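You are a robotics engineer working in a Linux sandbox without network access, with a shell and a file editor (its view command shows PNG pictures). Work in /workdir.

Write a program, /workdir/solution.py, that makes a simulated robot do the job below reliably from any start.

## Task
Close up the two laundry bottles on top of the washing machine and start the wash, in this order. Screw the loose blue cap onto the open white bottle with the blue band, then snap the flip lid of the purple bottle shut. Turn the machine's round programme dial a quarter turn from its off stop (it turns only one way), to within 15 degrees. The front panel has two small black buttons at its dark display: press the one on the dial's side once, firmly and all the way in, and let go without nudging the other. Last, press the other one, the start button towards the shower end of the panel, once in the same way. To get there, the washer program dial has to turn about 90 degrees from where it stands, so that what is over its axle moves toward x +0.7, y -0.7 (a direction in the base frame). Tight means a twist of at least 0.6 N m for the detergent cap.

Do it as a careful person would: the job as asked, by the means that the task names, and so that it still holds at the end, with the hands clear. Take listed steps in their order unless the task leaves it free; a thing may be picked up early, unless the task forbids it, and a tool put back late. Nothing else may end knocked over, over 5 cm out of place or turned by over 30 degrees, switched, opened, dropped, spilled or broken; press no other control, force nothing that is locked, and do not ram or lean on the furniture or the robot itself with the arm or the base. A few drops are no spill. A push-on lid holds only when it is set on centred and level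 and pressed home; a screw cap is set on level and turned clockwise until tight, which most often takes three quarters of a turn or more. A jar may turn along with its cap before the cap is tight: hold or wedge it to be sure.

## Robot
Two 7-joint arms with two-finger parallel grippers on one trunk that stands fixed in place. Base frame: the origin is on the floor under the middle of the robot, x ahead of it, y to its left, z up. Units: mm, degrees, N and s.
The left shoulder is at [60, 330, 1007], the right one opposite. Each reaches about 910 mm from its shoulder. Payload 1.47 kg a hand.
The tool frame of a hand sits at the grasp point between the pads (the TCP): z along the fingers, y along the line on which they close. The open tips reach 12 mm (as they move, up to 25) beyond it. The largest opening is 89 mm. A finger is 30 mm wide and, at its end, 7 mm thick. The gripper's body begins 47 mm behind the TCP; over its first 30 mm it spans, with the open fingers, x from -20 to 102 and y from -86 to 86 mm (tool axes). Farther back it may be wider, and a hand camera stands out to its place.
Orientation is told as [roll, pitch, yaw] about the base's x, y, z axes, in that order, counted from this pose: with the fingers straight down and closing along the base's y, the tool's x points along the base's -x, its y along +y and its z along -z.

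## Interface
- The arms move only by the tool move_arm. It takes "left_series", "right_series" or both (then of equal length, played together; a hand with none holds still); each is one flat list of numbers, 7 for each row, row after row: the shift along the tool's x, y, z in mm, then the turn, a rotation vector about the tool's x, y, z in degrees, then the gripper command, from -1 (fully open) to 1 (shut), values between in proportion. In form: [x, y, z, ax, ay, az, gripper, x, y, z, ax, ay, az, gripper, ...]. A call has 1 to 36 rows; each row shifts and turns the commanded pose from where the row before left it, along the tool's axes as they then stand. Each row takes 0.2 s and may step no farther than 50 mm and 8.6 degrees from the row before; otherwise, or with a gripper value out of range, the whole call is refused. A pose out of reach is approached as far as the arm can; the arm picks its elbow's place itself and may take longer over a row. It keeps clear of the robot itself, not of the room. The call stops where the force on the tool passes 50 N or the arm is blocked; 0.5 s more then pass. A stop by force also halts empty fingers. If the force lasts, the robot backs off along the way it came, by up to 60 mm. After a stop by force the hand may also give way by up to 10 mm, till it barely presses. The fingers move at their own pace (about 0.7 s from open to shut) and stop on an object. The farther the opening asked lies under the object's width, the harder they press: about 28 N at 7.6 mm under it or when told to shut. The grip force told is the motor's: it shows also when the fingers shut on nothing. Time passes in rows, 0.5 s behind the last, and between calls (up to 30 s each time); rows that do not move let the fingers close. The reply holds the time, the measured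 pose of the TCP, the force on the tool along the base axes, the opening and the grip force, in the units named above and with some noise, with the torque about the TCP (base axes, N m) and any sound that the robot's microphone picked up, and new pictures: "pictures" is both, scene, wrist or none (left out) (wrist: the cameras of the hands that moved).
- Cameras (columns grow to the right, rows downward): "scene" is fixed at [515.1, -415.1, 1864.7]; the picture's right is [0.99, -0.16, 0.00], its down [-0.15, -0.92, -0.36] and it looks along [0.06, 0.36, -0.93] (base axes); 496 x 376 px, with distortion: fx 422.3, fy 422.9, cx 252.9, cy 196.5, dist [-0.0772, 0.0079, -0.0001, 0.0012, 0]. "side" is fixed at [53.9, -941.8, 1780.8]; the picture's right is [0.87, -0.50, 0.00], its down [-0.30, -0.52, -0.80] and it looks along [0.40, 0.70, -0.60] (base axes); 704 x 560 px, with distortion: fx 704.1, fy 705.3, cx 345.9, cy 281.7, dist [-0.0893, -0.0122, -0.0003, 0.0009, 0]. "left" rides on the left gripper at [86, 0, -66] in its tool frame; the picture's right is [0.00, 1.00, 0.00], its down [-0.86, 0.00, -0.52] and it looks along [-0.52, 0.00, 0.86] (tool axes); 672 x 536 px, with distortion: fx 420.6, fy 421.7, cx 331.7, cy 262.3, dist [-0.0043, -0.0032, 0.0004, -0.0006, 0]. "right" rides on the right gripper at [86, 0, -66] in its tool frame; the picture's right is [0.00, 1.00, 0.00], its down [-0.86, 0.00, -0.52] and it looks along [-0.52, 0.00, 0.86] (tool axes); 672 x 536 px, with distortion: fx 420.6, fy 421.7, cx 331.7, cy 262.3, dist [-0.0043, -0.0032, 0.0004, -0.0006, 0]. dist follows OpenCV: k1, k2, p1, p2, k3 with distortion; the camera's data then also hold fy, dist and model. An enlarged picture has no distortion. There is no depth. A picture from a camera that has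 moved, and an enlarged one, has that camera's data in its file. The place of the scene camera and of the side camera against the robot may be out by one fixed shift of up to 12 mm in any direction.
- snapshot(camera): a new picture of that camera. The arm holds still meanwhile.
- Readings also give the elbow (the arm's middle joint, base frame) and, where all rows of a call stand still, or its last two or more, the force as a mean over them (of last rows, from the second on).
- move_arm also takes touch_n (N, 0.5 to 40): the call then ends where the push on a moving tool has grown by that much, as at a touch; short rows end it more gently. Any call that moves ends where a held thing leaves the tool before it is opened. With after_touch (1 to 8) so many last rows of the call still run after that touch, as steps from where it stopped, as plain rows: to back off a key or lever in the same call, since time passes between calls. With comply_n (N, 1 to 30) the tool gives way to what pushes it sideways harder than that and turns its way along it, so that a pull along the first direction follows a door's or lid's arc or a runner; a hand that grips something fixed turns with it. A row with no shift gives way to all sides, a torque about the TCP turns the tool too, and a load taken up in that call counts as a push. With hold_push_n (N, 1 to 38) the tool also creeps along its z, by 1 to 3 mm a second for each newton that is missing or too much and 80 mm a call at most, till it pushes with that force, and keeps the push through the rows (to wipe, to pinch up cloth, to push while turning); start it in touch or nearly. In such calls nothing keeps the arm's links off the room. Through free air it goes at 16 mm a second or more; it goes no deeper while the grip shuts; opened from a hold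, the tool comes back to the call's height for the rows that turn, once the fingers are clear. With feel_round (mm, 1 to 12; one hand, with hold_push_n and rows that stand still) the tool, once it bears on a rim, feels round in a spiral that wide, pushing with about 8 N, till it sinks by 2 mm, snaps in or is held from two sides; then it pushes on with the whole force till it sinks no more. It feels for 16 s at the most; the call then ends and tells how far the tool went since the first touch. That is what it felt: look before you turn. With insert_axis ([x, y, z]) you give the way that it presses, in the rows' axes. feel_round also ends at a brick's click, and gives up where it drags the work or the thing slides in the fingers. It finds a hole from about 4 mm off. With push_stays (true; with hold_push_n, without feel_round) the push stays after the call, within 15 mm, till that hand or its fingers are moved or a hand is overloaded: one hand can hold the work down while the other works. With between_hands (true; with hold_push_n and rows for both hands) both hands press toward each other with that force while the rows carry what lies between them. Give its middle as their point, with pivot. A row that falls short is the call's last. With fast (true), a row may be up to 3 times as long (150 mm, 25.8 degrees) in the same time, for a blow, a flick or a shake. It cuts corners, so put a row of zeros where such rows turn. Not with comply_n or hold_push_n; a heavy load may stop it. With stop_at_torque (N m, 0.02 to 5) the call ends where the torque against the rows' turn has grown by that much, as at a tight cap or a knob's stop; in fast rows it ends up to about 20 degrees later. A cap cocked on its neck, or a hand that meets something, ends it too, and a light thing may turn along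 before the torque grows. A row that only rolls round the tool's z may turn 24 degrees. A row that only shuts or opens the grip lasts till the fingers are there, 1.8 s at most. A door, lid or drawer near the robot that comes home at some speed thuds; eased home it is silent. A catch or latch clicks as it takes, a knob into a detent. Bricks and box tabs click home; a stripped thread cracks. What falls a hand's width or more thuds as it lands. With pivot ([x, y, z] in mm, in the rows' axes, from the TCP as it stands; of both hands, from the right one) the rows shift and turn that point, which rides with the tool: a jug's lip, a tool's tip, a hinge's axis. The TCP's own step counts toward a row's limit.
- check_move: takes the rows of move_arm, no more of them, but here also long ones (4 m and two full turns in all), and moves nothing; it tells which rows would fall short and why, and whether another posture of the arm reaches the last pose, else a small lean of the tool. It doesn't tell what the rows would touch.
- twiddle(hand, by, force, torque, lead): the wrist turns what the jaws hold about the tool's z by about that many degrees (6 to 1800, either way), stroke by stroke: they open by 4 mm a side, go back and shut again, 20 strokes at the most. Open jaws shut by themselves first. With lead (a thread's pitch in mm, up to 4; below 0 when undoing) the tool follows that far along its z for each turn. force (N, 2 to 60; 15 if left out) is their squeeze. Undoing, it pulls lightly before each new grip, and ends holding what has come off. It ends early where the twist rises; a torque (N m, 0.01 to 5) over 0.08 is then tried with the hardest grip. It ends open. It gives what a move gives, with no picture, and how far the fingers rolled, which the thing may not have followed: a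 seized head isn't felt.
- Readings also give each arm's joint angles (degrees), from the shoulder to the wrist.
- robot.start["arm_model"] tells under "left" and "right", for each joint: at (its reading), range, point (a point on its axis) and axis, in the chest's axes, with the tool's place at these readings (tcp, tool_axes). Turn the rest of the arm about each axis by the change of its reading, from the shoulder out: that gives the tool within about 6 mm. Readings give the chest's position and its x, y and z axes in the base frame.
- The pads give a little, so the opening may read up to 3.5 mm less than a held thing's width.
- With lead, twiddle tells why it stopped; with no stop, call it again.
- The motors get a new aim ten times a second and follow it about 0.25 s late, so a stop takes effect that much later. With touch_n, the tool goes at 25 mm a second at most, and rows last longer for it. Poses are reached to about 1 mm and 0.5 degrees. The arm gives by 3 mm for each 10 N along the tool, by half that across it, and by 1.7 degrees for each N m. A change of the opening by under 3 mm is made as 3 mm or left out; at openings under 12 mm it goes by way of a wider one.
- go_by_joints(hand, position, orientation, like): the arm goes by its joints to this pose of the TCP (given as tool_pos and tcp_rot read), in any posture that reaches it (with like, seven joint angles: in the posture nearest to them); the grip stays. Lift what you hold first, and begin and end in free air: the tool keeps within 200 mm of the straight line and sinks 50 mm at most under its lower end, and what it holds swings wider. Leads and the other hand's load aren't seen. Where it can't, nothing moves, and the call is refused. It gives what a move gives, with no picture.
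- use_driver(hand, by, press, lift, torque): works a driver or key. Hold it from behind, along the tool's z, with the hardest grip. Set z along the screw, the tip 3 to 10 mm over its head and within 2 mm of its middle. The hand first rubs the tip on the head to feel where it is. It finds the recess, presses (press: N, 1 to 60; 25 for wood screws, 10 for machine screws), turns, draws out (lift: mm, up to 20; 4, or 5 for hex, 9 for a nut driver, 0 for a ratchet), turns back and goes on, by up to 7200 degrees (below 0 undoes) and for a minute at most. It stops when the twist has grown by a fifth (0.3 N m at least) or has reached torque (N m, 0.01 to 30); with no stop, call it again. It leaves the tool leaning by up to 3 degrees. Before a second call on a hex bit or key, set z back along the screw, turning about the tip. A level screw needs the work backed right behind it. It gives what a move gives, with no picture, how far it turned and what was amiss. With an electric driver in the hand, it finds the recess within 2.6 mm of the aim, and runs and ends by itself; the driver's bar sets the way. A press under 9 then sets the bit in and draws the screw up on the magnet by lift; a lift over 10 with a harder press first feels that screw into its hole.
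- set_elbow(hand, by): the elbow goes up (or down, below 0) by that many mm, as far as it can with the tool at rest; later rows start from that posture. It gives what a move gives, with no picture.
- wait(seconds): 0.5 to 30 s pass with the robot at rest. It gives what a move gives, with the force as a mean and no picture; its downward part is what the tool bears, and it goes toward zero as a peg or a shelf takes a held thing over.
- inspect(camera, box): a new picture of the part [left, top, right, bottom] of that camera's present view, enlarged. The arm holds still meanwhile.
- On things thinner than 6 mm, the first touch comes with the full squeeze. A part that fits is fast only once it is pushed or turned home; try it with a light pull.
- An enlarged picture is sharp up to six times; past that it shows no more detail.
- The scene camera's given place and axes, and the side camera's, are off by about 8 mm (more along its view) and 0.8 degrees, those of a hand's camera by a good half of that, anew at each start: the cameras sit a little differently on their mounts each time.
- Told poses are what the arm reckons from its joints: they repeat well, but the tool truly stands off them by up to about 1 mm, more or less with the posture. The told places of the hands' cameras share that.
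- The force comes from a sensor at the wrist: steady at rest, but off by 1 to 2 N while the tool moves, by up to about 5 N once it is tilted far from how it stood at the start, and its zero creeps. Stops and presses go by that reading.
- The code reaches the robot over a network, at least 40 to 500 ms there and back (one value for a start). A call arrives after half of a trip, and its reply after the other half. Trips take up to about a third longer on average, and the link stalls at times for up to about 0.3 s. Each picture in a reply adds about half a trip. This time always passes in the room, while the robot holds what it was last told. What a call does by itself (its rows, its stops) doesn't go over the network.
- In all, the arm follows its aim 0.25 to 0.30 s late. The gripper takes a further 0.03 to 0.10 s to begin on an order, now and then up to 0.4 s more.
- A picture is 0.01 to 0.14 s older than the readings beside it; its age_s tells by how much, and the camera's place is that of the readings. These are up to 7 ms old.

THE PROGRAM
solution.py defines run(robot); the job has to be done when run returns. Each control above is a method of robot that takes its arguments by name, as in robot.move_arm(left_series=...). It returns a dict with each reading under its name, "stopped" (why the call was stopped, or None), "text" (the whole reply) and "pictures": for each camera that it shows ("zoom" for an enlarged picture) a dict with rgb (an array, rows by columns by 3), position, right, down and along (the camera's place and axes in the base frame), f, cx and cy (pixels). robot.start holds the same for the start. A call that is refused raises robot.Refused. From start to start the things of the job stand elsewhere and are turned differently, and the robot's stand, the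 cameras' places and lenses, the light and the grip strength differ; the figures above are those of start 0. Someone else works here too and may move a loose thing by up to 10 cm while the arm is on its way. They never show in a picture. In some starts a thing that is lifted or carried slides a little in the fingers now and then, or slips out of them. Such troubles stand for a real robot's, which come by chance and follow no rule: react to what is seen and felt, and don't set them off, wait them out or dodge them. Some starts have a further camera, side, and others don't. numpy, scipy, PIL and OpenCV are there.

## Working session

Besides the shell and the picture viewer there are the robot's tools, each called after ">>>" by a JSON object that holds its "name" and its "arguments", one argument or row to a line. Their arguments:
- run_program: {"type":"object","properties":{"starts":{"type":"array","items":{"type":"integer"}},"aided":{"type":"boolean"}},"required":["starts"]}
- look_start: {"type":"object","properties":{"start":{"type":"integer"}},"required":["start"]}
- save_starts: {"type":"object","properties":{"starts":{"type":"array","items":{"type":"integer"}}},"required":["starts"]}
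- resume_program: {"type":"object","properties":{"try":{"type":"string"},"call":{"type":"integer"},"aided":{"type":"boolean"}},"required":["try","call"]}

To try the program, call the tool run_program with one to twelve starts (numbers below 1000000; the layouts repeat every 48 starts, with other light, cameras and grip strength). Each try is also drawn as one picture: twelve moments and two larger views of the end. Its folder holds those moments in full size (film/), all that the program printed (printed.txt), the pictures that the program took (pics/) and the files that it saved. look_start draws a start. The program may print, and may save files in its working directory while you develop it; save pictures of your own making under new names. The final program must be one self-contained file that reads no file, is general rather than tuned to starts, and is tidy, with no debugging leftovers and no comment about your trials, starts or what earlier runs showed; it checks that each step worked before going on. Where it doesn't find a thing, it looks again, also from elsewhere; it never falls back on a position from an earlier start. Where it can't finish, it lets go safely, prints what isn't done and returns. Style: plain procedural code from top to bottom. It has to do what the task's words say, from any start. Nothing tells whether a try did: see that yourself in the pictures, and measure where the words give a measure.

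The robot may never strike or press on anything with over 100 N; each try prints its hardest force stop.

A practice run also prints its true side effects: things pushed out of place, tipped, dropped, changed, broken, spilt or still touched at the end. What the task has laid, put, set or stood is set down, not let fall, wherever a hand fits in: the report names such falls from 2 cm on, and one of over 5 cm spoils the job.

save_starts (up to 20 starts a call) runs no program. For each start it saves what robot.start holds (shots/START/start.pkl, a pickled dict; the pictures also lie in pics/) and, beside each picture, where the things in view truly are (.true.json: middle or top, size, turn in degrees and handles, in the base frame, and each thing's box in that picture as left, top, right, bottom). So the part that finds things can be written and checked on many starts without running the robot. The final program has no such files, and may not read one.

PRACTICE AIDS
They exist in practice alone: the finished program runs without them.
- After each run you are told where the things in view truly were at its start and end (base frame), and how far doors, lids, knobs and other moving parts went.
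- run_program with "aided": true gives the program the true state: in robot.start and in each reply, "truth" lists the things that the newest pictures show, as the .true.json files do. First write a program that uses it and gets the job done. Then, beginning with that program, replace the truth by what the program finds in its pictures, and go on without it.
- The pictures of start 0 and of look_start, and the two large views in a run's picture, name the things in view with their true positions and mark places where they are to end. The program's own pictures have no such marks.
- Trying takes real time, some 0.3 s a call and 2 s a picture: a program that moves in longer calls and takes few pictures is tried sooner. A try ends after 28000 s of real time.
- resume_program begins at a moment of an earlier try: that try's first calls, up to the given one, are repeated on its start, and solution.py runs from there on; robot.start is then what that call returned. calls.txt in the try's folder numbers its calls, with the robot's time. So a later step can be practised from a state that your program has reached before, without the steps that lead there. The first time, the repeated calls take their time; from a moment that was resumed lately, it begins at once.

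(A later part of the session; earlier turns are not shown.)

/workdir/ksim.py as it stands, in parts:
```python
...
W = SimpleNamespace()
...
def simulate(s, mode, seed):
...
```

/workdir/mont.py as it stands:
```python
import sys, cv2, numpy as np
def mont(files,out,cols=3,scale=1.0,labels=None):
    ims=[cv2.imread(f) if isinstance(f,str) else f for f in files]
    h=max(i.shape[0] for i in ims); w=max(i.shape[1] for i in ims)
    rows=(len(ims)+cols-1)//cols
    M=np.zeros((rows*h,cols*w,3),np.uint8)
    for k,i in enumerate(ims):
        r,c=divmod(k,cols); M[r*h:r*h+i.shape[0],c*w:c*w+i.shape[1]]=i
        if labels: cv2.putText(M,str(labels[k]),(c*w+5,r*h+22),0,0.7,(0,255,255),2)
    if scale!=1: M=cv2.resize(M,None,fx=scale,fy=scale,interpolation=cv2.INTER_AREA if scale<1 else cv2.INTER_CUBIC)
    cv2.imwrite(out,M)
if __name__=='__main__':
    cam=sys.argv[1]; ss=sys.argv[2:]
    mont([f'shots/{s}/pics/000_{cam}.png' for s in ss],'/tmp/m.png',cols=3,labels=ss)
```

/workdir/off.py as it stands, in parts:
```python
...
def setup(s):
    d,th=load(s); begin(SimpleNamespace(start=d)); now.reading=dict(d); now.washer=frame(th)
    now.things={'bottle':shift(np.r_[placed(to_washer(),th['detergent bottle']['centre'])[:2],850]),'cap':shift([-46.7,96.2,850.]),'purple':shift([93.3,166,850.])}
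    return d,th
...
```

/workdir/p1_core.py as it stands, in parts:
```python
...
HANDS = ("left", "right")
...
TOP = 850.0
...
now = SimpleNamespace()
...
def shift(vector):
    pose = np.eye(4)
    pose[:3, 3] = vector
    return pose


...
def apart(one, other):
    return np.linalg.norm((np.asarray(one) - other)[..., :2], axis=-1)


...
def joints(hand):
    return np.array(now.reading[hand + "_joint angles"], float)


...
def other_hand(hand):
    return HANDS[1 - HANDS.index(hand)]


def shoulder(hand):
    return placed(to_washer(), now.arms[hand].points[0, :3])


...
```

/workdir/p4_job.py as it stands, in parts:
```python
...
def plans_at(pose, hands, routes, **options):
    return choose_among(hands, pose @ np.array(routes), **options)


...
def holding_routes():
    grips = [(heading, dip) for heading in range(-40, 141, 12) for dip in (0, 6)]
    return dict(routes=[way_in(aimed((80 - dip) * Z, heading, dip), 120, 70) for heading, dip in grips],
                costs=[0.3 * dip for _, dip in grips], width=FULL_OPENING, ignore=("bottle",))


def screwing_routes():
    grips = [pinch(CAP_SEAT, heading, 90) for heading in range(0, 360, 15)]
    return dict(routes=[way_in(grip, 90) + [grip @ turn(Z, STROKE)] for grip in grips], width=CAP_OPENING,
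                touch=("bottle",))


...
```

```bash
cd /workdir && cat ksim.py
```

```text
# kinematic stand-in for the robot: python ksim.py MODE seed layout...
exec(open('/workdir/off.py').read())
import io, contextlib, traceback
W = SimpleNamespace()
def callers():
    f = sys._getframe(1); out = {}
    while f: out.setdefault(f.f_code.co_name, f); f = f.f_back
    return out
def true_gap(hand, q, names):
    believed, sought = now.things, now.sought; now.things = {k: v for k, v in W.true.items() if v is not None}; now.sought = set()
    touch = ('cap', 'washer', 'bottle', 'purple', 'dial'); ignore = ('bottle',) if names & {'carry_bottle', 'screw_cap', 'let_go'} and (W.near_bottle(hand)) else ()
    if 'hand_over' in names: ignore += ('other arm',)
    lying, now.cap_lying = now.cap_lying, W.lying
    g = clearance(hand, q, touch=touch, ignore=ignore)[0]
    if g < W.gap[0]: W.gap = (g, [n for n in ('carry_bottle', 'pick_cap', 'set_cap_on', 'shut_lid', 'turn_dial', 'press_button', 'survey', 'park', 'screw_cap') if n in names][:1], why(hand, q, None, touch, ignore, 1))
    now.things, now.sought, now.cap_lying = believed, sought, lying
def drop_cap():
    c = W.true['cap'] if W.true['cap'] is not None else tool(W.held[0]) @ W.held[2]
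    believed, now.things = now.things, {k: v for k, v in W.true.items() if k != 'cap'}
    while True:
        a = W.rng.uniform(0, 2 * np.pi); p = np.r_[c[:2, 3] + W.rng.uniform(0, 120) * np.array([np.cos(a), np.sin(a)]), TOP]
        if abs(p[0]) < 280 and p[1] > 15 and min(room(p[None])[0], apart(p, W.true['bottle'][:3, 3]) - 40) > 20: break
    now.things = believed; k = W.rng.choice(3, p=[0.5, 0.3, 0.2]); W.lying, W.flipped = k == 2, k == 1
    W.true['cap'] = shift(p) @ turn(Z, W.rng.uniform(0, 180) * W.lying); W.held = None; W.note.append('drop%s%s' % (p[:2].round(), ['', 'flip', 'side'][k]))
class Fake:
    class Refused(Exception): pass
    def snapshot(self, camera): return dict(stopped=None, pictures={camera: None})
    def go_by_joints(self, hand, position, orientation, like):
        put(hand, np.array(like)); true_gap(hand, np.array(like), set(callers())); W.calls += 1; return dict(now.reading, stopped=None, heard='')
    def move_arm(self, touch_n=None, hold_push_n=None, stop_at_torque=None, insert_axis=None, **series):
        (key, rows), = series.items(); hand = key[:-7]; rows = np.reshape(rows, (-1, 7)); cs = callers(); names = set(cs); W.calls += 1
        pose, q, stopped, heard = tool(hand), joints(hand), None, ''
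        width = (1 - rows[0, 6]) / 2 * FULL_OPENING
        if 'set_opening' in names:
            if width == 0 and 'take' in names:
                name = cs['take'].f_locals['name']; t = W.true.get(name)
                if name == 'dial': width = 50; W.dial_hand = hand
                elif name == 'cap' and 'hand_over' in names: width = 42; W.flipped = not W.flipped; W.held = (hand, 'cap', None)
                elif apart(t[:3, 3], pose[:3, 3]) < 25:
                    width = 42 if name == 'cap' else 78 if pose[2, 3] < TOP + 120 else 35; W.held = (hand, name, np.linalg.inv(pose) @ t)
                    if name == 'cap':
                        W.true['cap'] = None
                        if W.lying: W.flipped, W.lying = W.rng.random() < 0.5, False
            elif width == 0 and 'screw_cap' in names: width = 42
            elif width > 50 and W.held and W.held[0] == hand:
                if W.held[1] == 'cap' and 'set_cap_on' not in {f.f_back.f_code.co_name for n, f in cs.items() if n == 'release'}: W.true['cap'] = shift(np.r_[(pose @ now.in_hand)[:2, 3], TOP])
                elif W.held[1] == 'cap' and W.flipped: W.note.append('CAP UPSIDE DOWN')
                W.held = None
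            elif width > 50 and 'turn_dial' in names and 'release' in names: W.dial = 90
            if now.holding[hand] == 'cap' and W.held is None and width == 0: pass
            now.reading[hand + '_grip_width'] = width
        for k, r in enumerate(rows):
            if not r[:6].any(): continue
            step = shift(r[:3]); step[:3, :3] = Rotation.from_rotvec(r[3:6], degrees=True).as_matrix(); pose = pose @ step
            qq, ok = solve(hand, pose, q[None], 30); q = qq[0]
            if not ok[0]: W.short.add(tuple(n for n in names if n in ('carry_bottle', 'pick_cap', 'set_cap_on', 'shut_lid', 'turn_dial', 'press_button', 'release', 'let_go')))
            if V and not ok[0]: print('short', hand, [n for n in cs][:4], k, q, pose[:3, 3], np.abs(tool_poses(hand, q)[0] - pose).max().round(1), W.last, file=sys.stderr)
            put(hand, q)
            if W.held and W.held[:2] == (hand, 'bottle'): W.true['bottle'] = shift(np.r_[(tool(hand) @ W.held[2])[:2, 3], TOP])
            if k % 2 == 0 or k >= len(rows) - 3: true_gap(hand, q, names)
            if W.held and W.held[:2] == (hand, 'cap'):
                z = (tool(hand) @ now.in_hand)[2, 3]
                if W.slips and z > TOP + 55 and 'hand_over' not in names:
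                    W.slips -= 1; W.held = (hand, 'cap', now.in_hand); drop_cap(); now.reading[hand + '_grip_width'] = 0; stopped = 'left'; break
                if touch_n == 3 and z < (TOP if 'put_cap_down' in names else TOP + CAP_SEAT): stopped = 'touch'; break
            if stop_at_torque and now.turned + 3 * k > 355: stopped = 'torque'; break
            if touch_n == 4 and k == 7: stopped = 'touch'; break
        if hold_push_n: heard = 'click'
        if 'press_button' in names and 'glide' not in names and 'set_opening' not in names and cs['press_button'].f_locals.get('depth', 0) == 12 and len(rows) == 2: heard, stopped = 'click', 'force'
        return dict(now.reading, stopped=stopped, heard=heard)
def snapshot(hand):
    if W.moves and W.rng.random() < 0.25:
        name = W.moves[-1]
        if W.true[name] is not None and not (W.held and W.held[1] == name) and all(apart(tool(h)[:3, 3], W.true[name][:3, 3]) > 60 or tool(h)[2, 3] > 1100 or name == 'cap' for h in HANDS):
            W.moves.pop(); others = {k: v for k, v in W.true.items() if k != name and v is not None}; believed, now.things = now.things, dict(others)
            now.things.setdefault('bottle', shift((999, 999, 0))); now.things.setdefault('purple', shift((999, 999, 0)))
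            for _ in range(99):
                a = W.rng.uniform(0, 2 * np.pi); p = W.true[name][:3, 3] + W.rng.uniform(40, 100) * np.array([np.cos(a), np.sin(a), 0]); r = 21 if name == 'cap' else 44
                if abs(p[0]) < 290 - r and p[1] > r + 5 and min(room(p[None])[0], apart(p, now.things['bottle'][:3, 3]) - 40) > r + 20 and min(apart(p, tool(h)[:3, 3]) + 99 * (tool(h)[2, 3] > 1130) for h in HANDS) > r + 60:
                    W.true[name] = shift(p); W.note.append('moved %s%s' % (name, p[:2].round())); W.home = W.home if name != 'bottle' else None; break
            now.things = believed
    return SimpleNamespace(pose=tool(hand) @ MOUNT)
def sight(name, view):
    if name == 'panel': return now.things['panel']
    t = W.true[name]
    if t is None: return None
    s = placed(np.linalg.inv(view.pose), t[:3, 3] + {'cap': 11, 'bottle': 140, 'purple': 200}[name] * Z)
    if s[2] < 30 or abs(s[0] / s[2]) > 0.8 or abs(s[1] / s[2]) > 0.68: return None
    if name == 'cap': now.cap_lying = W.lying
    return shift(np.r_[W.rng.normal(0, 0.002 * s[2] + 0.3, 2), 0]) @ t
def cap_in_hand(hand, guess): return guess, np.zeros(2)
def is_hollow(view, cap): return W.flipped
def pointer_angle(): return W.dial
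def digits(): return np.zeros(3)
def find_everything():
    now.washer = W.frame; now.things = {}
    view = next(viewpoints(HANDS)); now.things = {k: shift(np.r_[W.rng.normal(0, 2, 2), 0]) @ v for k, v in W.true.items()}
def align(view, pose, *a): return pose, 1
def calibrate(*a): pass
V = 'v' in sys.argv[1] if len(sys.argv) > 1 else False
_enter, _go = enter, go_to
def enter(plans):
    W.go = []
    try: return _enter(plans)
    except Trouble:
        cs = [n for n in callers() if n in ('carry_bottle', 'pick_cap', 'put_cap_down', 'hand_over', 'bring_cap_over_neck', 'shut_lid', 'turn_dial', 'press_button', 'viewpoints', 'screw_cap', 'find_panel')]
        note = 'X:%s/%d' % (cs[0], len(plans))
        if note not in W.note: W.note.append(note)
        if V: print(note, W.go, {k: v[:2, 3] for k, v in now.things.items()}, now.parked, [(h, tool(h)[:3, 3], why(h, joints(h), n=1)) for h in HANDS], [why(p.hand, p.entry, n=1) for p in plans[:2]], file=sys.stderr)
        raise
def go_to(plan):
    ok = _go(plan); W.last = (plan.entry, round(plan.gap), round(plan.reserve), joints(plan.hand)); getattr(W, 'go', []).append(plan.hand[0] + str(int(ok))); return ok
def near_bottle(hand): return apart(tool(hand)[:3, 3], W.true['bottle'][:3, 3]) < 130
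def simulate(s, mode, seed):
    d, th = load(s); r = Fake(); r.start = dict(d); W.__dict__.clear()
    W.rng = np.random.default_rng([s, seed]); W.frame = frame(th); W.near_bottle = near_bottle
    b = placed(np.linalg.inv(W.frame), th['detergent bottle']['centre'])[:2]
    if 'j' in mode:
        W.frame = shift(np.r_[W.rng.uniform(-12, 12, 2), 0]) @ W.frame; b = b + W.rng.uniform(-10, 10, 2)
    W.true = {'bottle': shift(np.r_[b, TOP]), 'cap': shift([-47, 98, TOP]), 'purple': shift([94, 166, TOP])}
    W.home, W.held, W.lying, W.flipped, W.dial, W.calls, W.gap, W.short, W.note = b, None, False, False, 0, 0, (99,), set(), []
    W.slips = int('s' in mode); W.moves = [n for k, n in zip('bcp', ('bottle', 'cap', 'purple')) if k in mode]
    out = io.StringIO(); t = time.process_time()
    with contextlib.redirect_stdout(out):
        try: run(r)
        except Exception: print('CRASH', traceback.format_exc()[-600:])
    lines = out.getvalue().strip().split('\n'); tr = [l[9:30] for l in lines[:-1] if 'slipped' not in l and l.startswith('Trouble')]
    bad = lines[-1] != 'All done.' or W.gap[0] < 0 or W.short or tr or any('UPSIDE' in n for n in W.note)
    home = 0 if W.home is None else apart(W.home, W.true['bottle'][:2, 3])
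    print(s, 'ok' if lines[-1] == 'All done.' else lines[-1][:34], 'home%.0f' % home, 'cpu%.0f' % (time.process_time() - t), 'calls', W.calls, 'gap%.0f' % W.gap[0], *(W.gap[1:] if W.gap[0] < 0 else ()), W.short or '', {x: tr.count(x) for x in tr} or '', *(W.note if bad else ()), flush=True)
if __name__ == '__main__':
    for s in sys.argv[3:]: simulate(int(s), sys.argv[1], int(sys.argv[2]))
```

```bash
cd /workdir && export OMP_NUM_THREADS=1 OPENBLAS_NUM_THREADS=1; (python ksim.py jv 0 47 > /tmp/v47.txt 2>&1 &) ; python ksim.py jv 0 8 > /tmp/v8.txt 2>&1; sleep 5; cut -c1-220 /tmp/v47.txt | head -60; echo; cut -c1-220 /tmp/v8.txt | head -80
```

```text
47 Not done: screw the cap on; shut t home211 cpu24 calls 40 gap27  {"the white bottle can'": 9}

short left ['move_arm', 'call', 'play', 'glide'] 18 [  14.9   61.1   56.9   34.7   92.2  -49.8 -132.5] [ -13.2  234.8 1056.8] 5.8 (array([110.4, -23.6, -51.6, 131.5,  89.9, -53.8, -79.7]), 10, 38, array([110.4, -23.6, -5
short left ['move_arm', 'call', 'play', 'glide'] 19 [  14.3   62.4   57.9   34.7   90.7  -50.  -132.5] [  -2.9  240.4 1056.8] 19.3 (array([110.4, -23.6, -51.6, 131.5,  89.9, -53.8, -79.7]), 10, 38, array([110.4, -23.6, -
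short left ['move_arm', 'call', 'play', 'glide'] 20 [  14.    63.2   57.3   34.7   90.8  -49.2 -132.3] [   7.4  245.9 1056.8] 29.8 (array([110.4, -23.6, -51.6, 131.5,  89.9, -53.8, -79.7]), 10, 38, array([110.4, -23.6, -
short left ['move_arm', 'call', 'play', 'glide'] 21 [  13.7   64.    56.6   34.7   90.8  -48.4 -132.2] [  17.7  251.5 1056.8] 40.2 (array([110.4, -23.6, -51.6, 131.5,  89.9, -53.8, -79.7]), 10, 38, array([110.4, -23.6, -
short left ['move_arm', 'call', 'play', 'glide'] 22 [  13.3   64.8   56.    34.7   90.8  -47.6 -132. ] [  28.   257.1 1056.8] 50.4 (array([110.4, -23.6, -51.6, 131.5,  89.9, -53.8, -79.7]), 10, 38, array([110.4, -23.6, -
short left ['move_arm', 'call', 'play', 'glide'] 23 [  13.    65.6   55.4   34.7   90.8  -46.8 -131.8] [  38.3  262.7 1056.8] 60.5 (array([110.4, -23.6, -51.6, 131.5,  89.9, -53.8, -79.7]), 10, 38, array([110.4, -23.6, -
short left ['move_arm', 'call', 'play', 'glide'] 24 [  12.6   66.4   54.9   34.7   90.8  -46.1 -131.6] [  48.7  268.3 1056.8] 71.3 (array([110.4, -23.6, -51.6, 131.5,  89.9, -53.8, -79.7]), 10, 38, array([110.4, -23.6, -
short left ['move_arm', 'call', 'play', 'glide'] 25 [  12.2   67.1   54.3   34.7   90.8  -45.3 -131.4] [  59.   273.8 1056.8] 82.8 (array([110.4, -23.6, -51.6, 131.5,  89.9, -53.8, -79.7]), 10, 38, array([110.4, -23.6, -
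short left ['move_arm', 'call', 'play', 'glide'] 3 [  14.1   69.    57.4   28.2   91.   -46.8 -136.9] [-23.9 282.7 984.6] 0.4 (array([110.4, -23.6, -51.6, 131.5,  89.9, -53.8, -79.7]), 10, 38, array([110.4, -23.6, -51.6,
short left ['move_arm', 'call', 'play', 'glide'] 4 [  14.    69.    58.3   28.2   90.3  -47.1 -137. ] [-23.9 282.7 986.5] 0.6 (array([110.4, -23.6, -51.6, 131.5,  89.9, -53.8, -79.7]), 10, 38, array([110.4, -23.6, -51.6,
short left ['move_arm', 'call', 'play', 'glide'] 5 [  13.9   68.9   58.6   28.1   90.1  -47.2 -137.1] [-23.9 282.7 988.5] 0.8 (array([110.4, -23.6, -51.6, 131.5,  89.9, -53.8, -79.7]), 10, 38, array([110.4, -23.6, -51.6,
short left ['move_arm', 'call', 'play', 'glide'] 6 [  13.9   68.7   58.8   28.1   90.1  -47.3 -137.3] [-23.9 282.7 990.5] 1.0 (array([110.4, -23.6, -51.6, 131.5,  89.9, -53.8, -79.7]), 10, 38, array([110.4, -23.6, -51.6,
short left ['move_arm', 'call', 'play', 'glide'] 7 [  13.8   68.6   58.9   28.1   90.1  -47.4 -137.4] [-23.9 282.7 992.5] 1.2 (array([110.4, -23.6, -51.6, 131.5,  89.9, -53.8, -79.7]), 10, 38, array([110.4, -23.6, -51.6,
short left ['move_arm', 'call', 'play', 'glide'] 8 [  13.8   68.4   59.1   28.1   90.1  -47.4 -137.5] [-23.9 282.7 994.5] 1.4 (array([110.4, -23.6, -51.6, 131.5,  89.9, -53.8, -79.7]), 10, 38, array([110.4, -23.6, -51.6,
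short left ['move_arm', 'call', 'play', 'glide'] 9 [  14.7   69.    59.5   25.8   90.6  -47.7 -139.3] [-23.9 282.7 996.4] 2.0 (array([110.4, -23.6, -51.6, 131.5,  89.9, -53.8, -79.7]), 10, 38, array([110.4, -23.6, -51.6,
short left ['move_arm', 'call', 'play', 'glide'] 10 [  15.2   69.3   59.5   24.2   91.3  -48.  -140.6] [-23.9 282.7 998.4] 3.0 (array([110.4, -23.6, -51.6, 131.5,  89.9, -53.8, -79.7]), 10, 38, array([110.4, -23.6, -51.6
short left ['move_arm', 'call', 'play', 'glide'] 11 [  15.6   69.4   59.6   23.2   91.8  -48.2 -141.5] [ -23.9  282.7 1000.4] 4.0 (array([110.4, -23.6, -51.6, 131.5,  89.9, -53.8, -79.7]), 10, 38, array([110.4, -23.6, -5
short left ['move_arm', 'call', 'play', 'glide'] 12 [  15.9   69.5   59.6   22.4   92.2  -48.4 -142.2] [ -23.9  282.7 1002.4] 5.0 (array([110.4, -23.6, -51.6, 131.5,  89.9, -53.8, -79.7]), 10, 38, array([110.4, -23.6, -5
short left ['move_arm', 'call', 'play', 'glide'] 13 [  16.1   69.6   59.6   21.8   92.5  -48.6 -142.9] [ -23.9  282.7 1004.3] 5.9 (array([110.4, -23.6, -51.6, 131.5,  89.9, -53.8, -79.7]), 10, 38, array([110.4, -23.6, -5
short left ['move_arm', 'call', 'play', 'glide'] 14 [  16.3   69.6   59.6   21.2   92.9  -48.8 -143.4] [ -23.9  282.7 1006.3] 6.9 (array([110.4, -23.6, -51.6, 131.5,  89.9, -53.8, -79.7]), 10, 38, array([110.4, -23.6, -5
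short left ['move_arm', 'call', 'play', 'glide'] 15 [  16.4   69.6   59.6   20.7   93.2  -49.  -143.9] [ -23.9  282.7 1008.3] 8.0 (array([110.4, -23.6, -51.6, 131.5,  89.9, -53.8, -79.7]), 10, 38, array([110.4, -23.6, -5
short left ['move_arm', 'call', 'play', 'glide'] 16 [  16.5   69.6   59.6   20.4   93.5  -49.2 -144.3] [ -23.9  282.7 1010.3] 9.2 (array([110.4, -23.6, -51.6, 131.5,  89.9, -53.8, -79.7]), 10, 38, array([110.4, -23.6, -5
short left ['move_arm', 'call', 'play', 'glide'] 17 [  16.5   69.5   59.6   20.3   93.8  -49.4 -144.5] [ -23.9  282.7 1012.3] 10.4 (array([110.4, -23.6, -51.6, 131.5,  89.9, -53.8, -79.7]), 10, 38, array([110.4, -23.6, -
short left ['move_arm', 'call', 'play', 'glide'] 18 [  16.3   69.3   59.5   20.5   94.   -49.5 -144.6] [ -23.9  282.7 1014.2] 11.4 (array([110.4, -23.6, -51.6, 131.5,  89.9, -53.8, -79.7]), 10, 38, array([110.4, -23.6, -
short left ['move_arm', 'call', 'play', 'glide'] 19 [  16.1   69.    59.4   20.9   94.2  -49.7 -144.5] [ -23.9  282.7 1016.2] 12.5 (array([110.4, -23.6, -51.6, 131.5,  89.9, -53.8, -79.7]), 10, 38, array([110.4, -23.6, -
short left ['move_arm', 'call', 'play', 'glide'] 20 [  16.1   68.9   59.5   20.9   94.2  -49.8 -144.6] [ -23.9  282.7 1018.2] 13.2 (array([110.4, -23.6, -51.6, 131.5,  89.9, -53.8, -79.7]), 10, 38, array([110.4, -23.6, -
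short left ['move_arm', 'call', 'play', 'glide'] 21 [  16.    68.8   59.7   20.9   94.2  -50.  -144.8] [ -23.9  282.7 1020.2] 13.8 (array([110.4, -23.6, -51.6, 131.5,  89.9, -53.8, -79.7]), 10, 38, array([110.4, -23.6, -
short left ['move_arm', 'call', 'play', 'glide'] 22 [  16.    68.7   59.8   20.9   94.1  -50.1 -144.9] [ -23.9  282.7 1022.1] 14.4 (array([110.4, -23.6, -51.6, 131.5,  89.9, -53.8, -79.7]), 10, 38, array([110.4, -23.6, -
short left ['move_arm', 'call', 'play', 'glide'] 23 [  16.    68.6   60.    20.9   94.1  -50.3 -145. ] [ -23.9  282.7 1024.1] 15.0 (array([110.4, -23.6, -51.6, 131.5,  89.9, -53.8, -79.7]), 10, 38, array([110.4, -23.6, -
short left ['move_arm', 'call', 'play', 'glide'] 24 [  15.9   68.5   60.2   20.9   94.   -50.4 -145.1] [ -23.9  282.7 1026.1] 15.6 (array([110.4, -23.6, -51.6, 131.5,  89.9, -53.8, -79.7]), 10, 38, array([110.4, -23.6, -
short left ['move_arm', 'call', 'play', 'glide'] 25 [  15.9   68.3   60.4   20.9   94.   -50.6 -145.2] [ -23.9  282.7 1028.1] 16.2 (array([110.4, -23.6, -51.6, 131.5,  89.9, -53.8, -79.7]), 10, 38, array([110.4, -23.6, -
short left ['move_arm', 'call', 'play', 'glide'] 26 [  15.8   68.2   60.5   20.9   93.9  -50.7 -145.3] [ -23.9  282.7 1030. ] 16.8 (array([110.4, -23.6, -51.6, 131.5,  89.9, -53.8, -79.7]), 10, 38, array([110.4, -23.6, -
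short left ['move_arm', 'call', 'play', 'glide'] 27 [  15.8   68.1   60.7   20.9   93.9  -50.9 -145.4] [ -23.9  282.7 1032. ] 17.4 (array([110.4, -23.6, -51.6, 131.5,  89.9, -53.8, -79.7]), 10, 38, array([110.4, -23.6, -
short left ['move_arm', 'call', 'play', 'glide'] 28 [  15.7   68.    60.9   20.9   93.9  -51.1 -145.6] [ -23.9  282.7 1034. ] 18.1 (array([110.4, -23.6, -51.6, 131.5,  89.9, -53.8, -79.7]), 10, 38, array([110.4, -23.6, -
short left ['move_arm', 'call', 'play', 'glide'] 29 [  15.7   67.9   61.    20.9   93.8  -51.2 -145.7] [ -23.9  282.7 1036. ] 18.7 (array([110.4, -23.6, -51.6, 131.5,  89.9, -53.8, -79.7]), 10, 38, array([110.4, -23.6, -
short left ['move_arm', 'call', 'play', 'glide'] 30 [  15.7   67.8   61.2   20.9   93.8  -51.4 -145.8] [ -23.9  282.7 1038. ] 19.4 (array([110.4, -23.6, -51.6, 131.5,  89.9, -53.8, -79.7]), 10, 38, array([110.4, -23.6, -
short left ['move_arm', 'call', 'play', 'glide'] 31 [  15.6   67.7   61.4   20.9   93.7  -51.5 -145.9] [ -23.9  282.7 1039.9] 20.0 (array([110.4, -23.6, -51.6, 131.5,  89.9, -53.8, -79.7]), 10, 38, array([110.4, -23.6, -
short left ['move_arm', 'call', 'play', 'glide'] 32 [  15.6   67.6   61.5   20.9   93.7  -51.7 -146. ] [ -23.9  282.7 1041.9] 20.7 (array([110.4, -23.6, -51.6, 131.5,  89.9, -53.8, -79.7]), 10, 38, array([110.4, -23.6, -
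short left ['move_arm', 'call', 'play', 'glide'] 33 [  15.6   67.4   61.7   20.9   93.6  -51.8 -146.1] [ -23.9  282.7 1043.9] 21.4 (array([110.4, -23.6, -51.6, 131.5,  89.9, -53.8, -79.7]), 10, 38, array([110.4, -23.6, -
short left ['move_arm', 'call', 'play', 'glide'] 34 [  15.5   67.3   61.9   20.9   93.6  -52.  -146.2] [ -23.9  282.7 1045.9] 22.0 (array([110.4, -23.6, -51.6, 131.5,  89.9, -53.8, -79.7]), 10, 38, array([110.4, -23.6, -
short left ['move_arm', 'call', 'play', 'glide'] 35 [  15.5   67.2   62.    20.9   93.5  -52.1 -146.3] [ -23.9  282.7 1047.8] 22.7 (array([110.4, -23.6, -51.6, 131.5,  89.9, -53.8, -79.7]), 10, 38, array([110.4, -23.6, -
short left ['move_arm', 'call', 'play', 'glide'] 0 [  24.4   70.1   63.9    2.    96.5  -55.2 -159.4] [ -59.   269.2 1037.7] 3.5 (array([110.4, -23.6, -51.6, 131.5,  89.9, -53.8, -79.7]), 10, 38, array([110.4, -23.6, -51
short left ['move_arm', 'call', 'play', 'glide'] 1 [ 170.   113.    84.6    2.   118.   -90.  -170. ] [ -74.3  256.9 1050.4] 960.5 (array([110.4, -23.6, -51.6, 131.5,  89.9, -53.8, -79.7]), 10, 38, array([110.4, -23.6, -
short left ['move_arm', 'call', 'play', 'glide'] 2 [ 170.    48.5  116.6    2.   150.   -90.  -170. ] [ -89.6  244.6 1063. ] 1073.4 (array([110.4, -23.6, -51.6, 131.5,  89.9, -53.8, -79.7]), 10, 38, array([110.4, -23.6, 
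8 ok home14 cpu30 calls 253 gap-59 ['carry_bottle'] [(-58.9, 'trunk3', 49, 3)] {('carry_bottle',), ('carry_bottle', 'release')} 
```

```bash
cd /workdir && export OMP_NUM_THREADS=1 OPENBLAS_NUM_THREADS=1; cat off.py; cat > t45.py <<'EOF'
import sys
a = sys.argv[1:]; sys.argv = ['ksim.py', a[0]]
__name__ = 'x'
exec(open('/workdir/ksim.py').read())
_fw, _cb, _ap = find_work_spot, carry_bottle, approach
def find_work_spot():
    r = _fw(); print('spot', r, 'from', now.things['bottle'][:2, 3], 'shoulders', shoulder('left')[:2], shoulder('right')[:2], file=sys.stderr); return r
def carry_bottle(goal):
    print('carry', now.things['bottle'][:2, 3], '->', goal[:2], file=sys.stderr); r = _cb(goal); print('  now', now.things['bottle'][:2, 3], W.true['bottle'][:2, 3], file=sys.stderr); return r
def approach(name, hands, **routes):
    h, r = _ap(name, hands, **routes); print('  approach', name, h, r[:, :3, 3].round().tolist(), r[2, :3, 2].round(2), W.last, joints(h), file=sys.stderr); return h, r
simulate(int(a[2]), a[0], int(a[1]))
EOF
(python t45.py j 0 47 > /tmp/v47.txt 2>&1 &) ; python t45.py j 0 8 > /tmp/v8.txt 2>&1; sleep 3; cut -c1-400 /tmp/v47.txt | head -14; echo; cut -c1-500 /tmp/v8.txt | head -20
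```

```text
# offline harness
import time, sys
from dev import load, frame
import glob,pickle
for _f in sorted(glob.glob('/workdir/p[0-9]*.py')): exec(compile(open(_f).read(),_f,'exec'))
np.set_printoptions(precision=1,suppress=True,linewidth=170)
def setup(s):
    d,th=load(s); begin(SimpleNamespace(start=d)); now.reading=dict(d); now.washer=frame(th)
    now.things={'bottle':shift(np.r_[placed(to_washer(),th['detergent bottle']['centre'])[:2],850]),'cap':shift([-46.7,96.2,850.]),'purple':shift([93.3,166,850.])}
    return d,th
def put(hand,q,width=None):
    P=now.washer@tool_poses(hand,q)[0]@turn(Y,180)
    now.reading[hand+'_joint angles']=list(q); now.reading[hand+'_tool_pos']=list(P[:3,3]); now.reading[hand+'_tcp_rot']=list(Rotation.from_matrix(P[:3,:3]).as_euler('xyz',degrees=True))
    if width is not None: now.reading[hand+'_grip_width']=width
def why(hand,q,width=None,touch=(),ignore=(),n=4):
    centres,radii,links=body_spheres(hand,np.atleast_2d(q),opening(hand) if width is None else width); c=centres[0]; out=[]
    for name,low,high,r in FURNITURE+loose_things():
        if name in ignore: continue
        g=box_distance(c,low,high)-r-radii; g[links==0]=999
        if name in touch: g[:PAD_SPHERES]=999
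        out.append((round(g.min(),1),name,int(g.argmin()),int(links[g.argmin()])))
    for k,(low,high,r) in enumerate(TRUNK):
        g=box_distance(placed(now.washer,c),low,high)-r-10-radii; g[links==0]=999; out.append((round(g.min(),1),'trunk%d'%k,int(g.argmin()),int(links[g.argmin()])))
    o=other_hand(hand); oc,orr,_=body_spheres(o,joints(o)[None],opening(o)); g=sphere_gaps(c,radii,oc[0],orr)-15; out.append((round(g.min(),1),'other',int(g.min(1).argmin()),int(links[g.min(1).argmin()])))
    hand_end=(links==6)&(np.arange(len(links))>=PAD_SPHERES//2)
    for k,(far,near,spare) in enumerate(((links>=4,links<=1,10),(links==6,(links==2)|(links==3),5),(hand_end&(radii<30),links==4,-10))):
        out.append((round(sphere_gaps(c[far],radii[far],c[near],radii[near]).min()-spare,1),'self%d'%k))
    return [tuple(float(x) if isinstance(x,np.floating) else x for x in o) for o in sorted(out,key=lambda o:o[0])[:n]]
from dev import grid
from mont import mont
def orth(v,o,a,b,na,nb,step,every=20):
    A,B=np.meshgrid(np.arange(na)*step,np.arange(nb)*step)
    P=np.array(o,float)+A[...,None]*np.array(a,float)+B[...,None]*np.array(b,float)
    uv=project(v,np.eye(4),P).astype(np.float32); im=cv2.remap(v.rgb,uv[...,0],uv[...,1],cv2.INTER_CUBIC)
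    i=int(np.abs(a).argmax()); j=int(np.abs(b).argmax())
    return grid(im,o[i],o[j],a[i],b[j],step,every)
def snap(run,n):
    r=pickle.load(open(sorted(glob.glob(f'/workdir/runs/{run}*'))[0]+f'/s{n:03d}.pkl','rb')); return r

_vo=view_of
def view_of(p,hand=None):
    v=_vo(p,hand); v.rgb=p['rgb']; return v
def yaw(P): return np.degrees(np.arctan2(P[1,0],P[0,0]))

def restore(run,n,s=None):
    """state of a logged snapshot"""
    folder=sorted(glob.glob(f'/workdir/runs/{run}*'))[0]; r=snap(run,n)
    d=pickle.load(open(folder+'/start.pkl','rb')) if os.path.exists(folder+'/start.pkl') else load(int(folder.split('start')[-1]))[0]
    begin(SimpleNamespace(start=d))
    if 'mounts' in r: now.mounts=r['mounts']
    now.reading=r; now.washer=r['washer']; now.things={k:p for k,p in r['things'].items() if np.shape(p)==(4,4)}; now.cap_height=r.get('cap_height'); now.lid_angle=r.get('lid_angle',120)
    now.holding=r.get('holding',now.holding); cam=list(r['pictures'])[0]; return view_of(r['pictures'][cam],cam)
import os
def overlay(v,pose,outline,scale=2,crop=True,pad=25):
    im=cv2.resize(np.ascontiguousarray(v.rgb[...,::-1]),None,fx=scale,fy=scale,interpolation=cv2.INTER_CUBIC); allp=[]
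    for ch,pts,n in outline(v,pose):
        if not len(pts): continue
        pts,n,px,ok=find_edges(v,pose,ch,pts,n,2.5); pr=project(v,pose,pts); allp+=list(pr)
        for p,q,o in zip(pr,px,ok):
            good=o and np.linalg.norm(p-q)<1.6
            cv2.circle(im,tuple(np.round((p+.5)*scale-.5).astype(int).tolist()),1,(0,255,0) if good else (0,0,255),-1)
    if crop and allp:
        a=np.array(allp); lo=np.maximum(a.min(0)-pad,0)*scale; hi=(a.max(0)+pad)*scale; im=im[int(lo[1]):int(hi[1]),int(lo[0]):int(hi[0])]
    return im
spot (array([-195.,  175.,  850.]), 'left') from [ -9.9 276.9] shoulders [-738.1  -36.7] [-271.4 -503.3]
carry [ -9.9 276.9] -> [-195.  175.]
  approach bottle left [[-37.0, 187.0, 1099.0], [-22.0, 232.0, 1071.0], [-10.0, 269.0, 1049.0], [-10.0, 269.0, 1057.0], [-195.0, 168.0, 1057.0], [-195.0, 168.0, 1049.0], [-214.0, 110.0, 1084.0]] [ 0.3  0.8 -0.5] (array([ 33.3,  35.4,  12.3,  66.8, -69.3,  68.7,  91.2]), 27, 44, array([ 33.3,  35.4,  12.3,  66.8, -69.3,  68.7,  91.2])) [ 30.3  41.8  11.1  61.  -69.9  64.3  89.6]
  now [-190.9  176.3] [-192.2  176.7]
spot (array([-195.,  175.,  850.]), 'left') from [-190.9  176.3] shoulders [-738.1  -36.7] [-271.4 -503.3]
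carry [-190.9  176.3] -> [-195.  175.]
spot (array([-195.,  175.,  850.]), 'left') from [-190.9  176.3] shoulders [-738.1  -36.7] [-271.4 -503.3]
carry [-190.9  176.3] -> [-195.  175.]
spot (array([-195.,  175.,  850.]), 'left') from [-192.3  178.2] shoulders [-738.1  -36.7] [-271.4 -503.3]
carry [-192.3  178.2] -> [-195.  175.]
spot (array([-195.,  175.,  850.]), 'left') from [-192.3  178.2] shoulders [-738.1  -36.7] [-271.4 -503.3]
carry [-192.3  178.2] -> [-195.  175.]
spot (array([-195.,  175.,  850.]), 'left') from [-192.3  178.2] shoulders [-738.1  -36.7] [-271.4 -503.3]
carry [-192.3  178.2] -> [-195.  175.]

spot (array([-195.,  140.,  850.]), 'left') from [ 61.8 293.2] shoulders [-726.3  -83.9] [-259.5 -550.5]
carry [ 61.8 293.2] -> [-195.  140.]
  approach bottle left [[-6.0, 214.0, 1071.0], [29.0, 253.0, 1056.0], [58.0, 286.0, 1045.0], [58.0, 286.0, 1053.0], [-198.0, 132.0, 1053.0], [-198.0, 132.0, 1045.0], [-244.0, 82.0, 1063.0]] [ 0.7  0.7 -0.3] (array([   5.6,   32.9,   29.1,   85.1, -112. ,   39.1,  109.2]), 5, 39, array([   5.6,   32.9,   29.1,   85.1, -112. ,   39.1,  109.2])) [   7.5   45.5   28.5   68.6 -111.4   36.9  102. ]
  now [-190.1  141.4] [-190.1  140.4]
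spot (array([-190.1,  141.4,  850. ]), 'left') from [-190.1  141.4] shoulders [-726.3  -83.9] [-259.5 -550.5]
  approach cap left [[-77.0, 87.0, 987.0], [-61.0, 93.0, 924.0], [-50.0, 97.0, 881.0], [-50.0, 97.0, 941.0]] [ 0.2  0.1 -1. ] (array([ 62.5,  35.3, -45.2,  79.6,  27.6,  60.5,  -9.7]), 24, 62, array([ 62.5,  35.3, -45.2,  79.6,  27.6,  60.5,  -9.7])) [ 59.9  41.4 -42.1  80.1  31.5  54.5 -11.4]
  approach bottle left [[-221.0, 149.0, 1172.0], [-217.0, 148.0, 1158.0], [-195.0, 142.0, 1081.0], [-195.0, 142.0, 1056.0]] [ 0.2 -0.1 -1. ] (array([ 56.3,  14.2, -50. ,  73.9,  22.6,  87.3, -51.1]), 20, 62, array([ 56.3,  14.2, -50. ,  73.9,  22.6,  87.3, -51.1])) [ 57.6  13.6 -49.9  77.1  22.   84.5 -51. ]
spot (array([-191.5,  141.7,  850. ]), 'left') from [-191.5  141.7] shoulders [-726.3  -83.9] [-259.5 -550.5]
  approach bottle right [[-134.0, 36.0, 937.0], [-157.0, 80.0, 931.0], [-190.0, 141.0, 924.0]] [-0.5  0.9 -0.1] (array([  30.5,   20.8,  -16. ,  125.4,  117. ,   71.3, -146.7]), 15, 28, array([ 126.9,  -88.1,  -93.8,  131.4,   18.5,   -5.6, -109.1])) [ 136.2  -90.   -93.8  125.    17.8   -8.7 -109.3]
  approach bottle left [[-189.0, 140.0, 1143.0], [-189.0, 140.0, 1098.0], [-189.0, 140.0, 1053.0], [-189.0, 140.0, 1053.0]] [ 0. -0. -1.] (array([ 46.9,  36.1, -52.3,  46.7,  29.2, 106.9, -50.2]), 13, 35, array([ 44.9,  34.8, -46.9,  46.7,  25.7, 106.2, -48.8])) [ 52.8  30.5 -49.1  63.2  22.6  95.3 -49.9]
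  approach purple left [[-3.0, 212.0, 1149.0], [25.0, 217.0, 1139.0], [80.0, 226.0, 1118.0], [80.0, 206.0, 1133.0], [80.0, 196.0, 1137.0], [80.0, 184.0, 1138.0], [80.0, 173.0, 1136.0], [78.0, 160.0, 1131.0], [75.0, 147.0, 1125.0], [75.0, 147.0, 1113.0], [75.0, 147.0, 1155.0], [-8.0, 133.0, 1185.0]] [ 0.9  0.2 -0.3] (array([ 43.4,  31.1, -27.5,  77.1,  86. ,  19.2, -77.6]), 7, 35, array([ 43.4,  31.1, -27.5,  77.1,  86. ,  19.2, -77.6])) [ 42.2  37.5 -27.6  69.9  84.9  19.7 -73.7]
carry [-191.9  139.5] -> [ 65.9 294. ]
  approach bottle left [[-269.0, 83.0, 1099.0], [-230.0, 111.0, 1071.0], [-199.0, 134.0, 1049.0], [-199.0, 134.0, 1057.0], [59.0, 274.0, 1057.0], [59.0, 274.0, 1049.0], [10.0, 238.0, 1084.0]] [ 0.7  0.5 -0.5] (array([110.7, -23.8, -51.7, 131.5,  89.8, -54.1, -79.7]), 10, 38, array([110.7, -23.8, -51.7, 131.5,  89.8, -54.1, -79.7])) [114.3 -11.2 -65.7 128.2  86.5 -39.6 -73.3]
  now [-47.9 286.9] [-46.2 286.8]
carry [-47.9 286.9] -> [ 65.9 294. ]
  approach bottle right [[-93.0, 203.0, 1099.0], [-69.0, 244.0, 1071.0], [-50.0, 278.0, 1049.0], [-50.0, 278.0, 1057.0], [13.0, 236.0, 1057.0], [13.0, 236.0, 1049.0], [-17.0, 184.0, 1084.0]] [ 0.4  0.8 -0.5] (array([ 76.4,  40.7, -54.6,  86.4,  25.4,  11. ,   9.6]), 15, 45, array([ 76.4,  40.7, -54.6,  86.4,  25.4,  11. ,   9.6])) [ 65.2  49.1 -47.8  73.2  27.3  12.8   9.5]
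  now [ 17.1 245.1] [ 16.6 245.2]
carry [ 17.1 245.1] -> [ 65.9 294. ]
  approach bottle left [[-86.0, 199.0, 1039.0], [-35.0, 222.0, 1039.0], [6.0, 240.0, 1039.0], [6.0, 240.0, 1047.0], [54.0, 274.0, 1047.0], [54.0, 274.0, 1039.0], [-10.0, 246.0, 1039.0]] [0.9 0.4 0. ] (array([ 59.8,  48.7, -53.8, 113.6,  -2.9, -59.6,  38.8]), 12, 35, array([ 59.8,  48.7, -53.8, 113.6,  -2.9, -59.6,  38.8])) [ 53.4  54.9 -51.2  98.9  -3.  -52.7  41.5]
  now [ 66.4 278.8] [ 65.5 279.1]
```

```bash
cd /workdir && grep -l check_move *.py old_p4_a.txt bak*/* 2>/dev/null; grep -l check_move runs/*/calls.txt 2>/dev/null | head; cat dbg.py; cat lg.sh; grep -h -i "short" runs/*/log.txt | cut -c1-260 | sort | uniq -c | sort -rn | head
```

```text
e1.py
e3.py
runs/004_start0/calls.txt
runs/008_start21/calls.txt


# ---- development logging (not part of the final program)
import pickle as _pk, time as _tm, sys as _sys
np.set_printoptions(precision=1, suppress=True, linewidth=200)
_n = [0]; _truth = {}; _robot_true = [None]
def true_frame(things):
    dial = [t for t in things if t["name"] == "washer program dial"]
    if not dial: return None
    n = unit(dial[0]["axis"]); T = np.eye(4); T[:3, 0] = n[1], -n[0], 0; T[:3, 1] = n; T[:2, 3] = dial[0]["pivot"][:2]
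    return T
def _note(things):
    out = []
    for t in things or []:
        if any(k in t["name"] for k in ("detergent", "wool", "washer")) and t["centre"][2] < 1350:
            v = (tuple(t["centre"]), t.get("yaw"), t.get("tilt"), t.get("now")); old = _truth.get(t["name"])
            if old is not None and old != v and (np.abs(np.subtract(old[0], v[0])).max() > 1 or old[2:] != v[2:] or abs((old[1] or 0) - (v[1] or 0)) > 2):
                out.append("%s%s%s" % (t["name"].replace("detergent ", "").replace("washer ", ""), placed(to_washer(), t["centre"]).round(0), [x for x in v[1:] if x is not None]))
            _truth[t["name"]] = v
    if out: print("   TRUE", " ".join(out))
    if _robot_true[0] is None and things: _robot_true[0] = true_frame(things)
_plain_call = call
def call(control, **arguments):
    if _n[0] == 0: _note(now.robot.start.get("truth")); _pk.dump(now.robot.start, open("start.pkl", "wb"))
    _n[0] += 1
    try: r = _plain_call(control, **arguments)
    except Trouble:
        print("#%d SLIP" % _n[0], now.reading["heard"], now.reading["stopped"]); _note(now.reading.get("truth")); raise
    hands = [h for h in HANDS if h + "_series" in arguments or arguments.get("hand") == h]
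    opts = {k: v for k, v in arguments.items() if not k.endswith("series") and k not in ("position", "orientation", "like", "hand", "insert_axis")}
    if control not in ("go_by_joints", "snapshot") or r["stopped"]:
        f = _sys._getframe(1); names = []
        while f and f.f_code.co_name != "run": names.append(f.f_code.co_name); f = f.f_back
        msg = "#%d t%.0f %s %s" % (_n[0], r["time"], "/".join([x for x in names[::-1] if x not in ("play", "glide", "move", "<lambda>", "<genexpr>", "enter")][-2:]), opts or "")
        for h in hands:
            msg += " %s p%s F%s Tz%.2f w%.1f" % (h[0], tool(h)[:3, 3], force(h), torque(h)[2], opening(h))
        print(msg, r["heard"], "STOP " + str(r["stopped"])[:90] if r["stopped"] else "")
    if r.get("pictures"):
        _pk.dump(dict(r, washer=now.washer, things=dict(now.things), mounts=dict(now.mounts), cap_height=now.cap_height, lid_angle=now.lid_angle, holding=dict(now.holding), cap_fell=now.cap_fell, cap_lying=now.cap_lying), open("s%03d.pkl" % _n[0], "wb"))
    if control != "go_by_joints": _note(r.get("truth"))
    return r
_plain_sight, _plain_align, _last = sight, align, [0]
def align(*a, **k):
    r = _plain_align(*a, **k); _last[0] = max(_last[0], r[1]); return r
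def sight(name, view):
    _last[0] = 0; p = _plain_sight(name, view)
    key = {"bottle": "detergent bottle", "cap": "detergent cap", "purple": "wool wash"}.get(name)
    err = ""
    if p is not None and key in _truth: err = " err%s" % ((p[:3, 3] - placed(to_washer(), _truth[key][0]))[:2])
    if p is not None and name == "panel" and _robot_true[0] is not None:
        E = np.linalg.inv(_robot_true[0]) @ now.washer @ p; err = " err dial%s start%s" % (placed(E, DIAL) - DIAL, placed(E, BUTTONS["start"]) - BUTTONS["start"])
    if p is not None or _last[0] > 0.4: print("   see#%d %s %.2f %s%s" % (_n[0], name, _last[0], "none" if p is None else "lying " * int(name == "cap" and now.cap_lying) + "%s yaw%.1f" % (p[:3, 3], np.degrees(np.arctan2(p[1, 0], p[0, 0]))), err))
    return p
_plain_go = go_to
def go_to(plan):
    n, t = _n[0], _tm.process_time(); ok = _plain_go(plan); z = plan.route[0][:3, 2]
    print("   go %s %s head%.0f dip%.0f gap%.0f res%.0f score%.0f calls%d cpu%.1f" % (plan.hand, ok, np.degrees(np.arctan2(z[0], z[1])), np.degrees(np.arcsin(np.clip(-z[2], -1, 1))), plan.gap, plan.reserve, plan.score, _n[0] - n, _tm.process_time() - t))
    return ok
_plain_find = find_everything
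def find_everything():
    _plain_find()
    if _robot_true[0] is not None:
        E = np.linalg.inv(_robot_true[0]) @ now.washer; print("washer err", E[:3, 3], "%.2f" % np.degrees(np.arctan2(E[1, 0], E[0, 0])), {h: round(now.mount_fit[h], 2) for h in HANDS})
_plain_panel = find_panel
def find_panel():
    _plain_panel()
    if _robot_true[0] is not None:
        E = np.linalg.inv(_robot_true[0]) @ now.washer; print("panel err dial%s start%s" % (placed(E, DIAL) - DIAL, placed(E, BUTTONS["start"]) - BUTTONS["start"]), "%.2f" % _last[0])
_plain_cih = cap_in_hand
def cap_in_hand(hand, guess):
    _last[0] = 0; p, rows = _plain_cih(hand, guess); d = np.linalg.inv(guess) @ p
    print("in hand %.2f" % _last[0], d[:3, 3], "tilt %.1f" % np.degrees(np.arcsin(d[0, 2])), "rows", rows); return p, rows
_plain_rim = rim_contact
def rim_contact(hand):
    d = _plain_rim(hand); print("rim contact", d); return d
_plain_hollow = is_hollow
def is_hollow(view, cap):
    d = _plain_hollow(view, cap); print("hollow", d); return d
_plain_pointer = pointer_angle
def pointer_angle():
    a = _plain_pointer(); print("pointer %.1f" % a); return a
_plain_digits, _dig = digits, [None]
def digits():
    d = _plain_digits()
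    if _dig[0] is not None: print("digits change %.2f hidden %.2f" % (np.mean(np.abs(d - _dig[0]) > 0.4), np.isnan(d).mean()))
    _dig[0] = d; return d
_plain_run = run
def run(robot):
    import io, contextlib, traceback
    with open("log.txt", "w") as f, contextlib.redirect_stdout(f):
        try: _plain_run(robot)
        except Exception: print("CRASH", traceback.format_exc())
    lines = open("log.txt").read().split("\n"); print("\n".join(l[:200] for l in lines if l.startswith(("Trouble", "Not done", "All done", "CRASH"))))
#!/bin/sh
cat $(ls -d /workdir/runs/$1* | head -1)/log.txt | grep -E -e "${2:-.}" | grep -v "set_opening" | cut -c1-${3:-170}
```

```bash
cd /workdir && export OMP_NUM_THREADS=1 OPENBLAS_NUM_THREADS=1; cat > t46.py <<'EOF'
exec(open('/workdir/off.py').read())
d, th = setup(47)
rng = np.random.default_rng([47, 0]); now.washer = shift(np.r_[rng.uniform(-12, 12, 2), 0]) @ now.washer
print(now.arms['left'].limits)
for p in [(-195,175),(-190.9,176.3),(-192.3,178.2)]:
    pose = now.things['bottle'] = shift((*p, TOP))
    print(p, [round(float(apart(shoulder(h), pose[:3,3]))) for h in HANDS])
    for c in HANDS:
        for k in range(3):
            a = plans_at(pose, [c], least=0, **screwing_routes()); b = plans_at(pose, [other_hand(c)], least=0, **holding_routes())
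            print('  ', c, [(round(x.gap), round(x.reserve)) for x in a], [(round(x.gap), round(x.reserve)) for x in b])
EOF
python t46.py
```

```text
[[-175.  175.]
 [-116.  118.]
 [-175.  175.]
 [  -3.  181.]
 [-175.  175.]
 [ -95.  178.]
 [-175.  175.]]
(-195, 175) [583, 683]
   left [(22, 26), (22, 25), (22, 35), (22, 34), (22, 35), (22, 35)] [(15, 36), (15, 36), (15, 37), (15, 30), (15, 38), (15, 38)]
   left [(22, 26), (22, 26), (22, 26), (22, 35), (22, 35), (22, 35)] [(15, 35), (15, 37), (15, 35), (15, 35), (15, 30), (15, 29)]
   left [(22, 26), (22, 26), (22, 35), (22, 35), (22, 35), (22, 35)] [(15, 37), (15, 35), (15, 29), (15, 26), (15, 43), (15, 43)]
   right [] [(15, 25), (15, 25), (15, 24), (15, 23), (15, 23), (15, 34)]
   right [] [(15, 25), (15, 24), (15, 24), (15, 24), (15, 24), (15, 26)]
   right [] [(15, 36), (15, 24), (15, 25), (15, 24), (15, 25), (15, 22)]
(-190.9, 176.3) [587, 684]
   left [] [(15, 31), (15, 29), (15, 34), (15, 34), (15, 26), (15, 28)]
   left [] [(15, 31), (15, 24), (15, 42), (15, 26), (15, 23), (15, 32)]
   left [] [(15, 30), (15, 30), (15, 26), (15, 26), (15, 34), (15, 25)]
   right [] [(15, 25), (15, 25), (15, 23), (15, 23), (15, 23), (15, 23)]
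   right [] [(15, 24), (15, 30), (15, 23), (15, 23), (15, 22), (15, 28)]
   right [] [(15, 25), (15, 24), (15, 26), (15, 22), (15, 22), (15, 21)]
(-192.3, 178.2) [587, 686]
   left [] [(15, 26), (15, 33), (15, 33), (15, 36), (15, 36), (15, 36)]
   left [] [(15, 33), (15, 34), (15, 35), (15, 34), (15, 35), (15, 36)]
   left [] [(15, 32), (15, 32), (15, 33), (15, 33), (15, 29), (15, 34)]
   right [] [(15, 25), (15, 25), (15, 24), (15, 23), (15, 27), (15, 23)]
   right [] [(15, 33), (15, 24), (15, 23), (15, 23), (15, 26), (15, 27)]
   right [] [(15, 37), (15, 28), (15, 24), (15, 26), (15, 27), (15, 23)]
```

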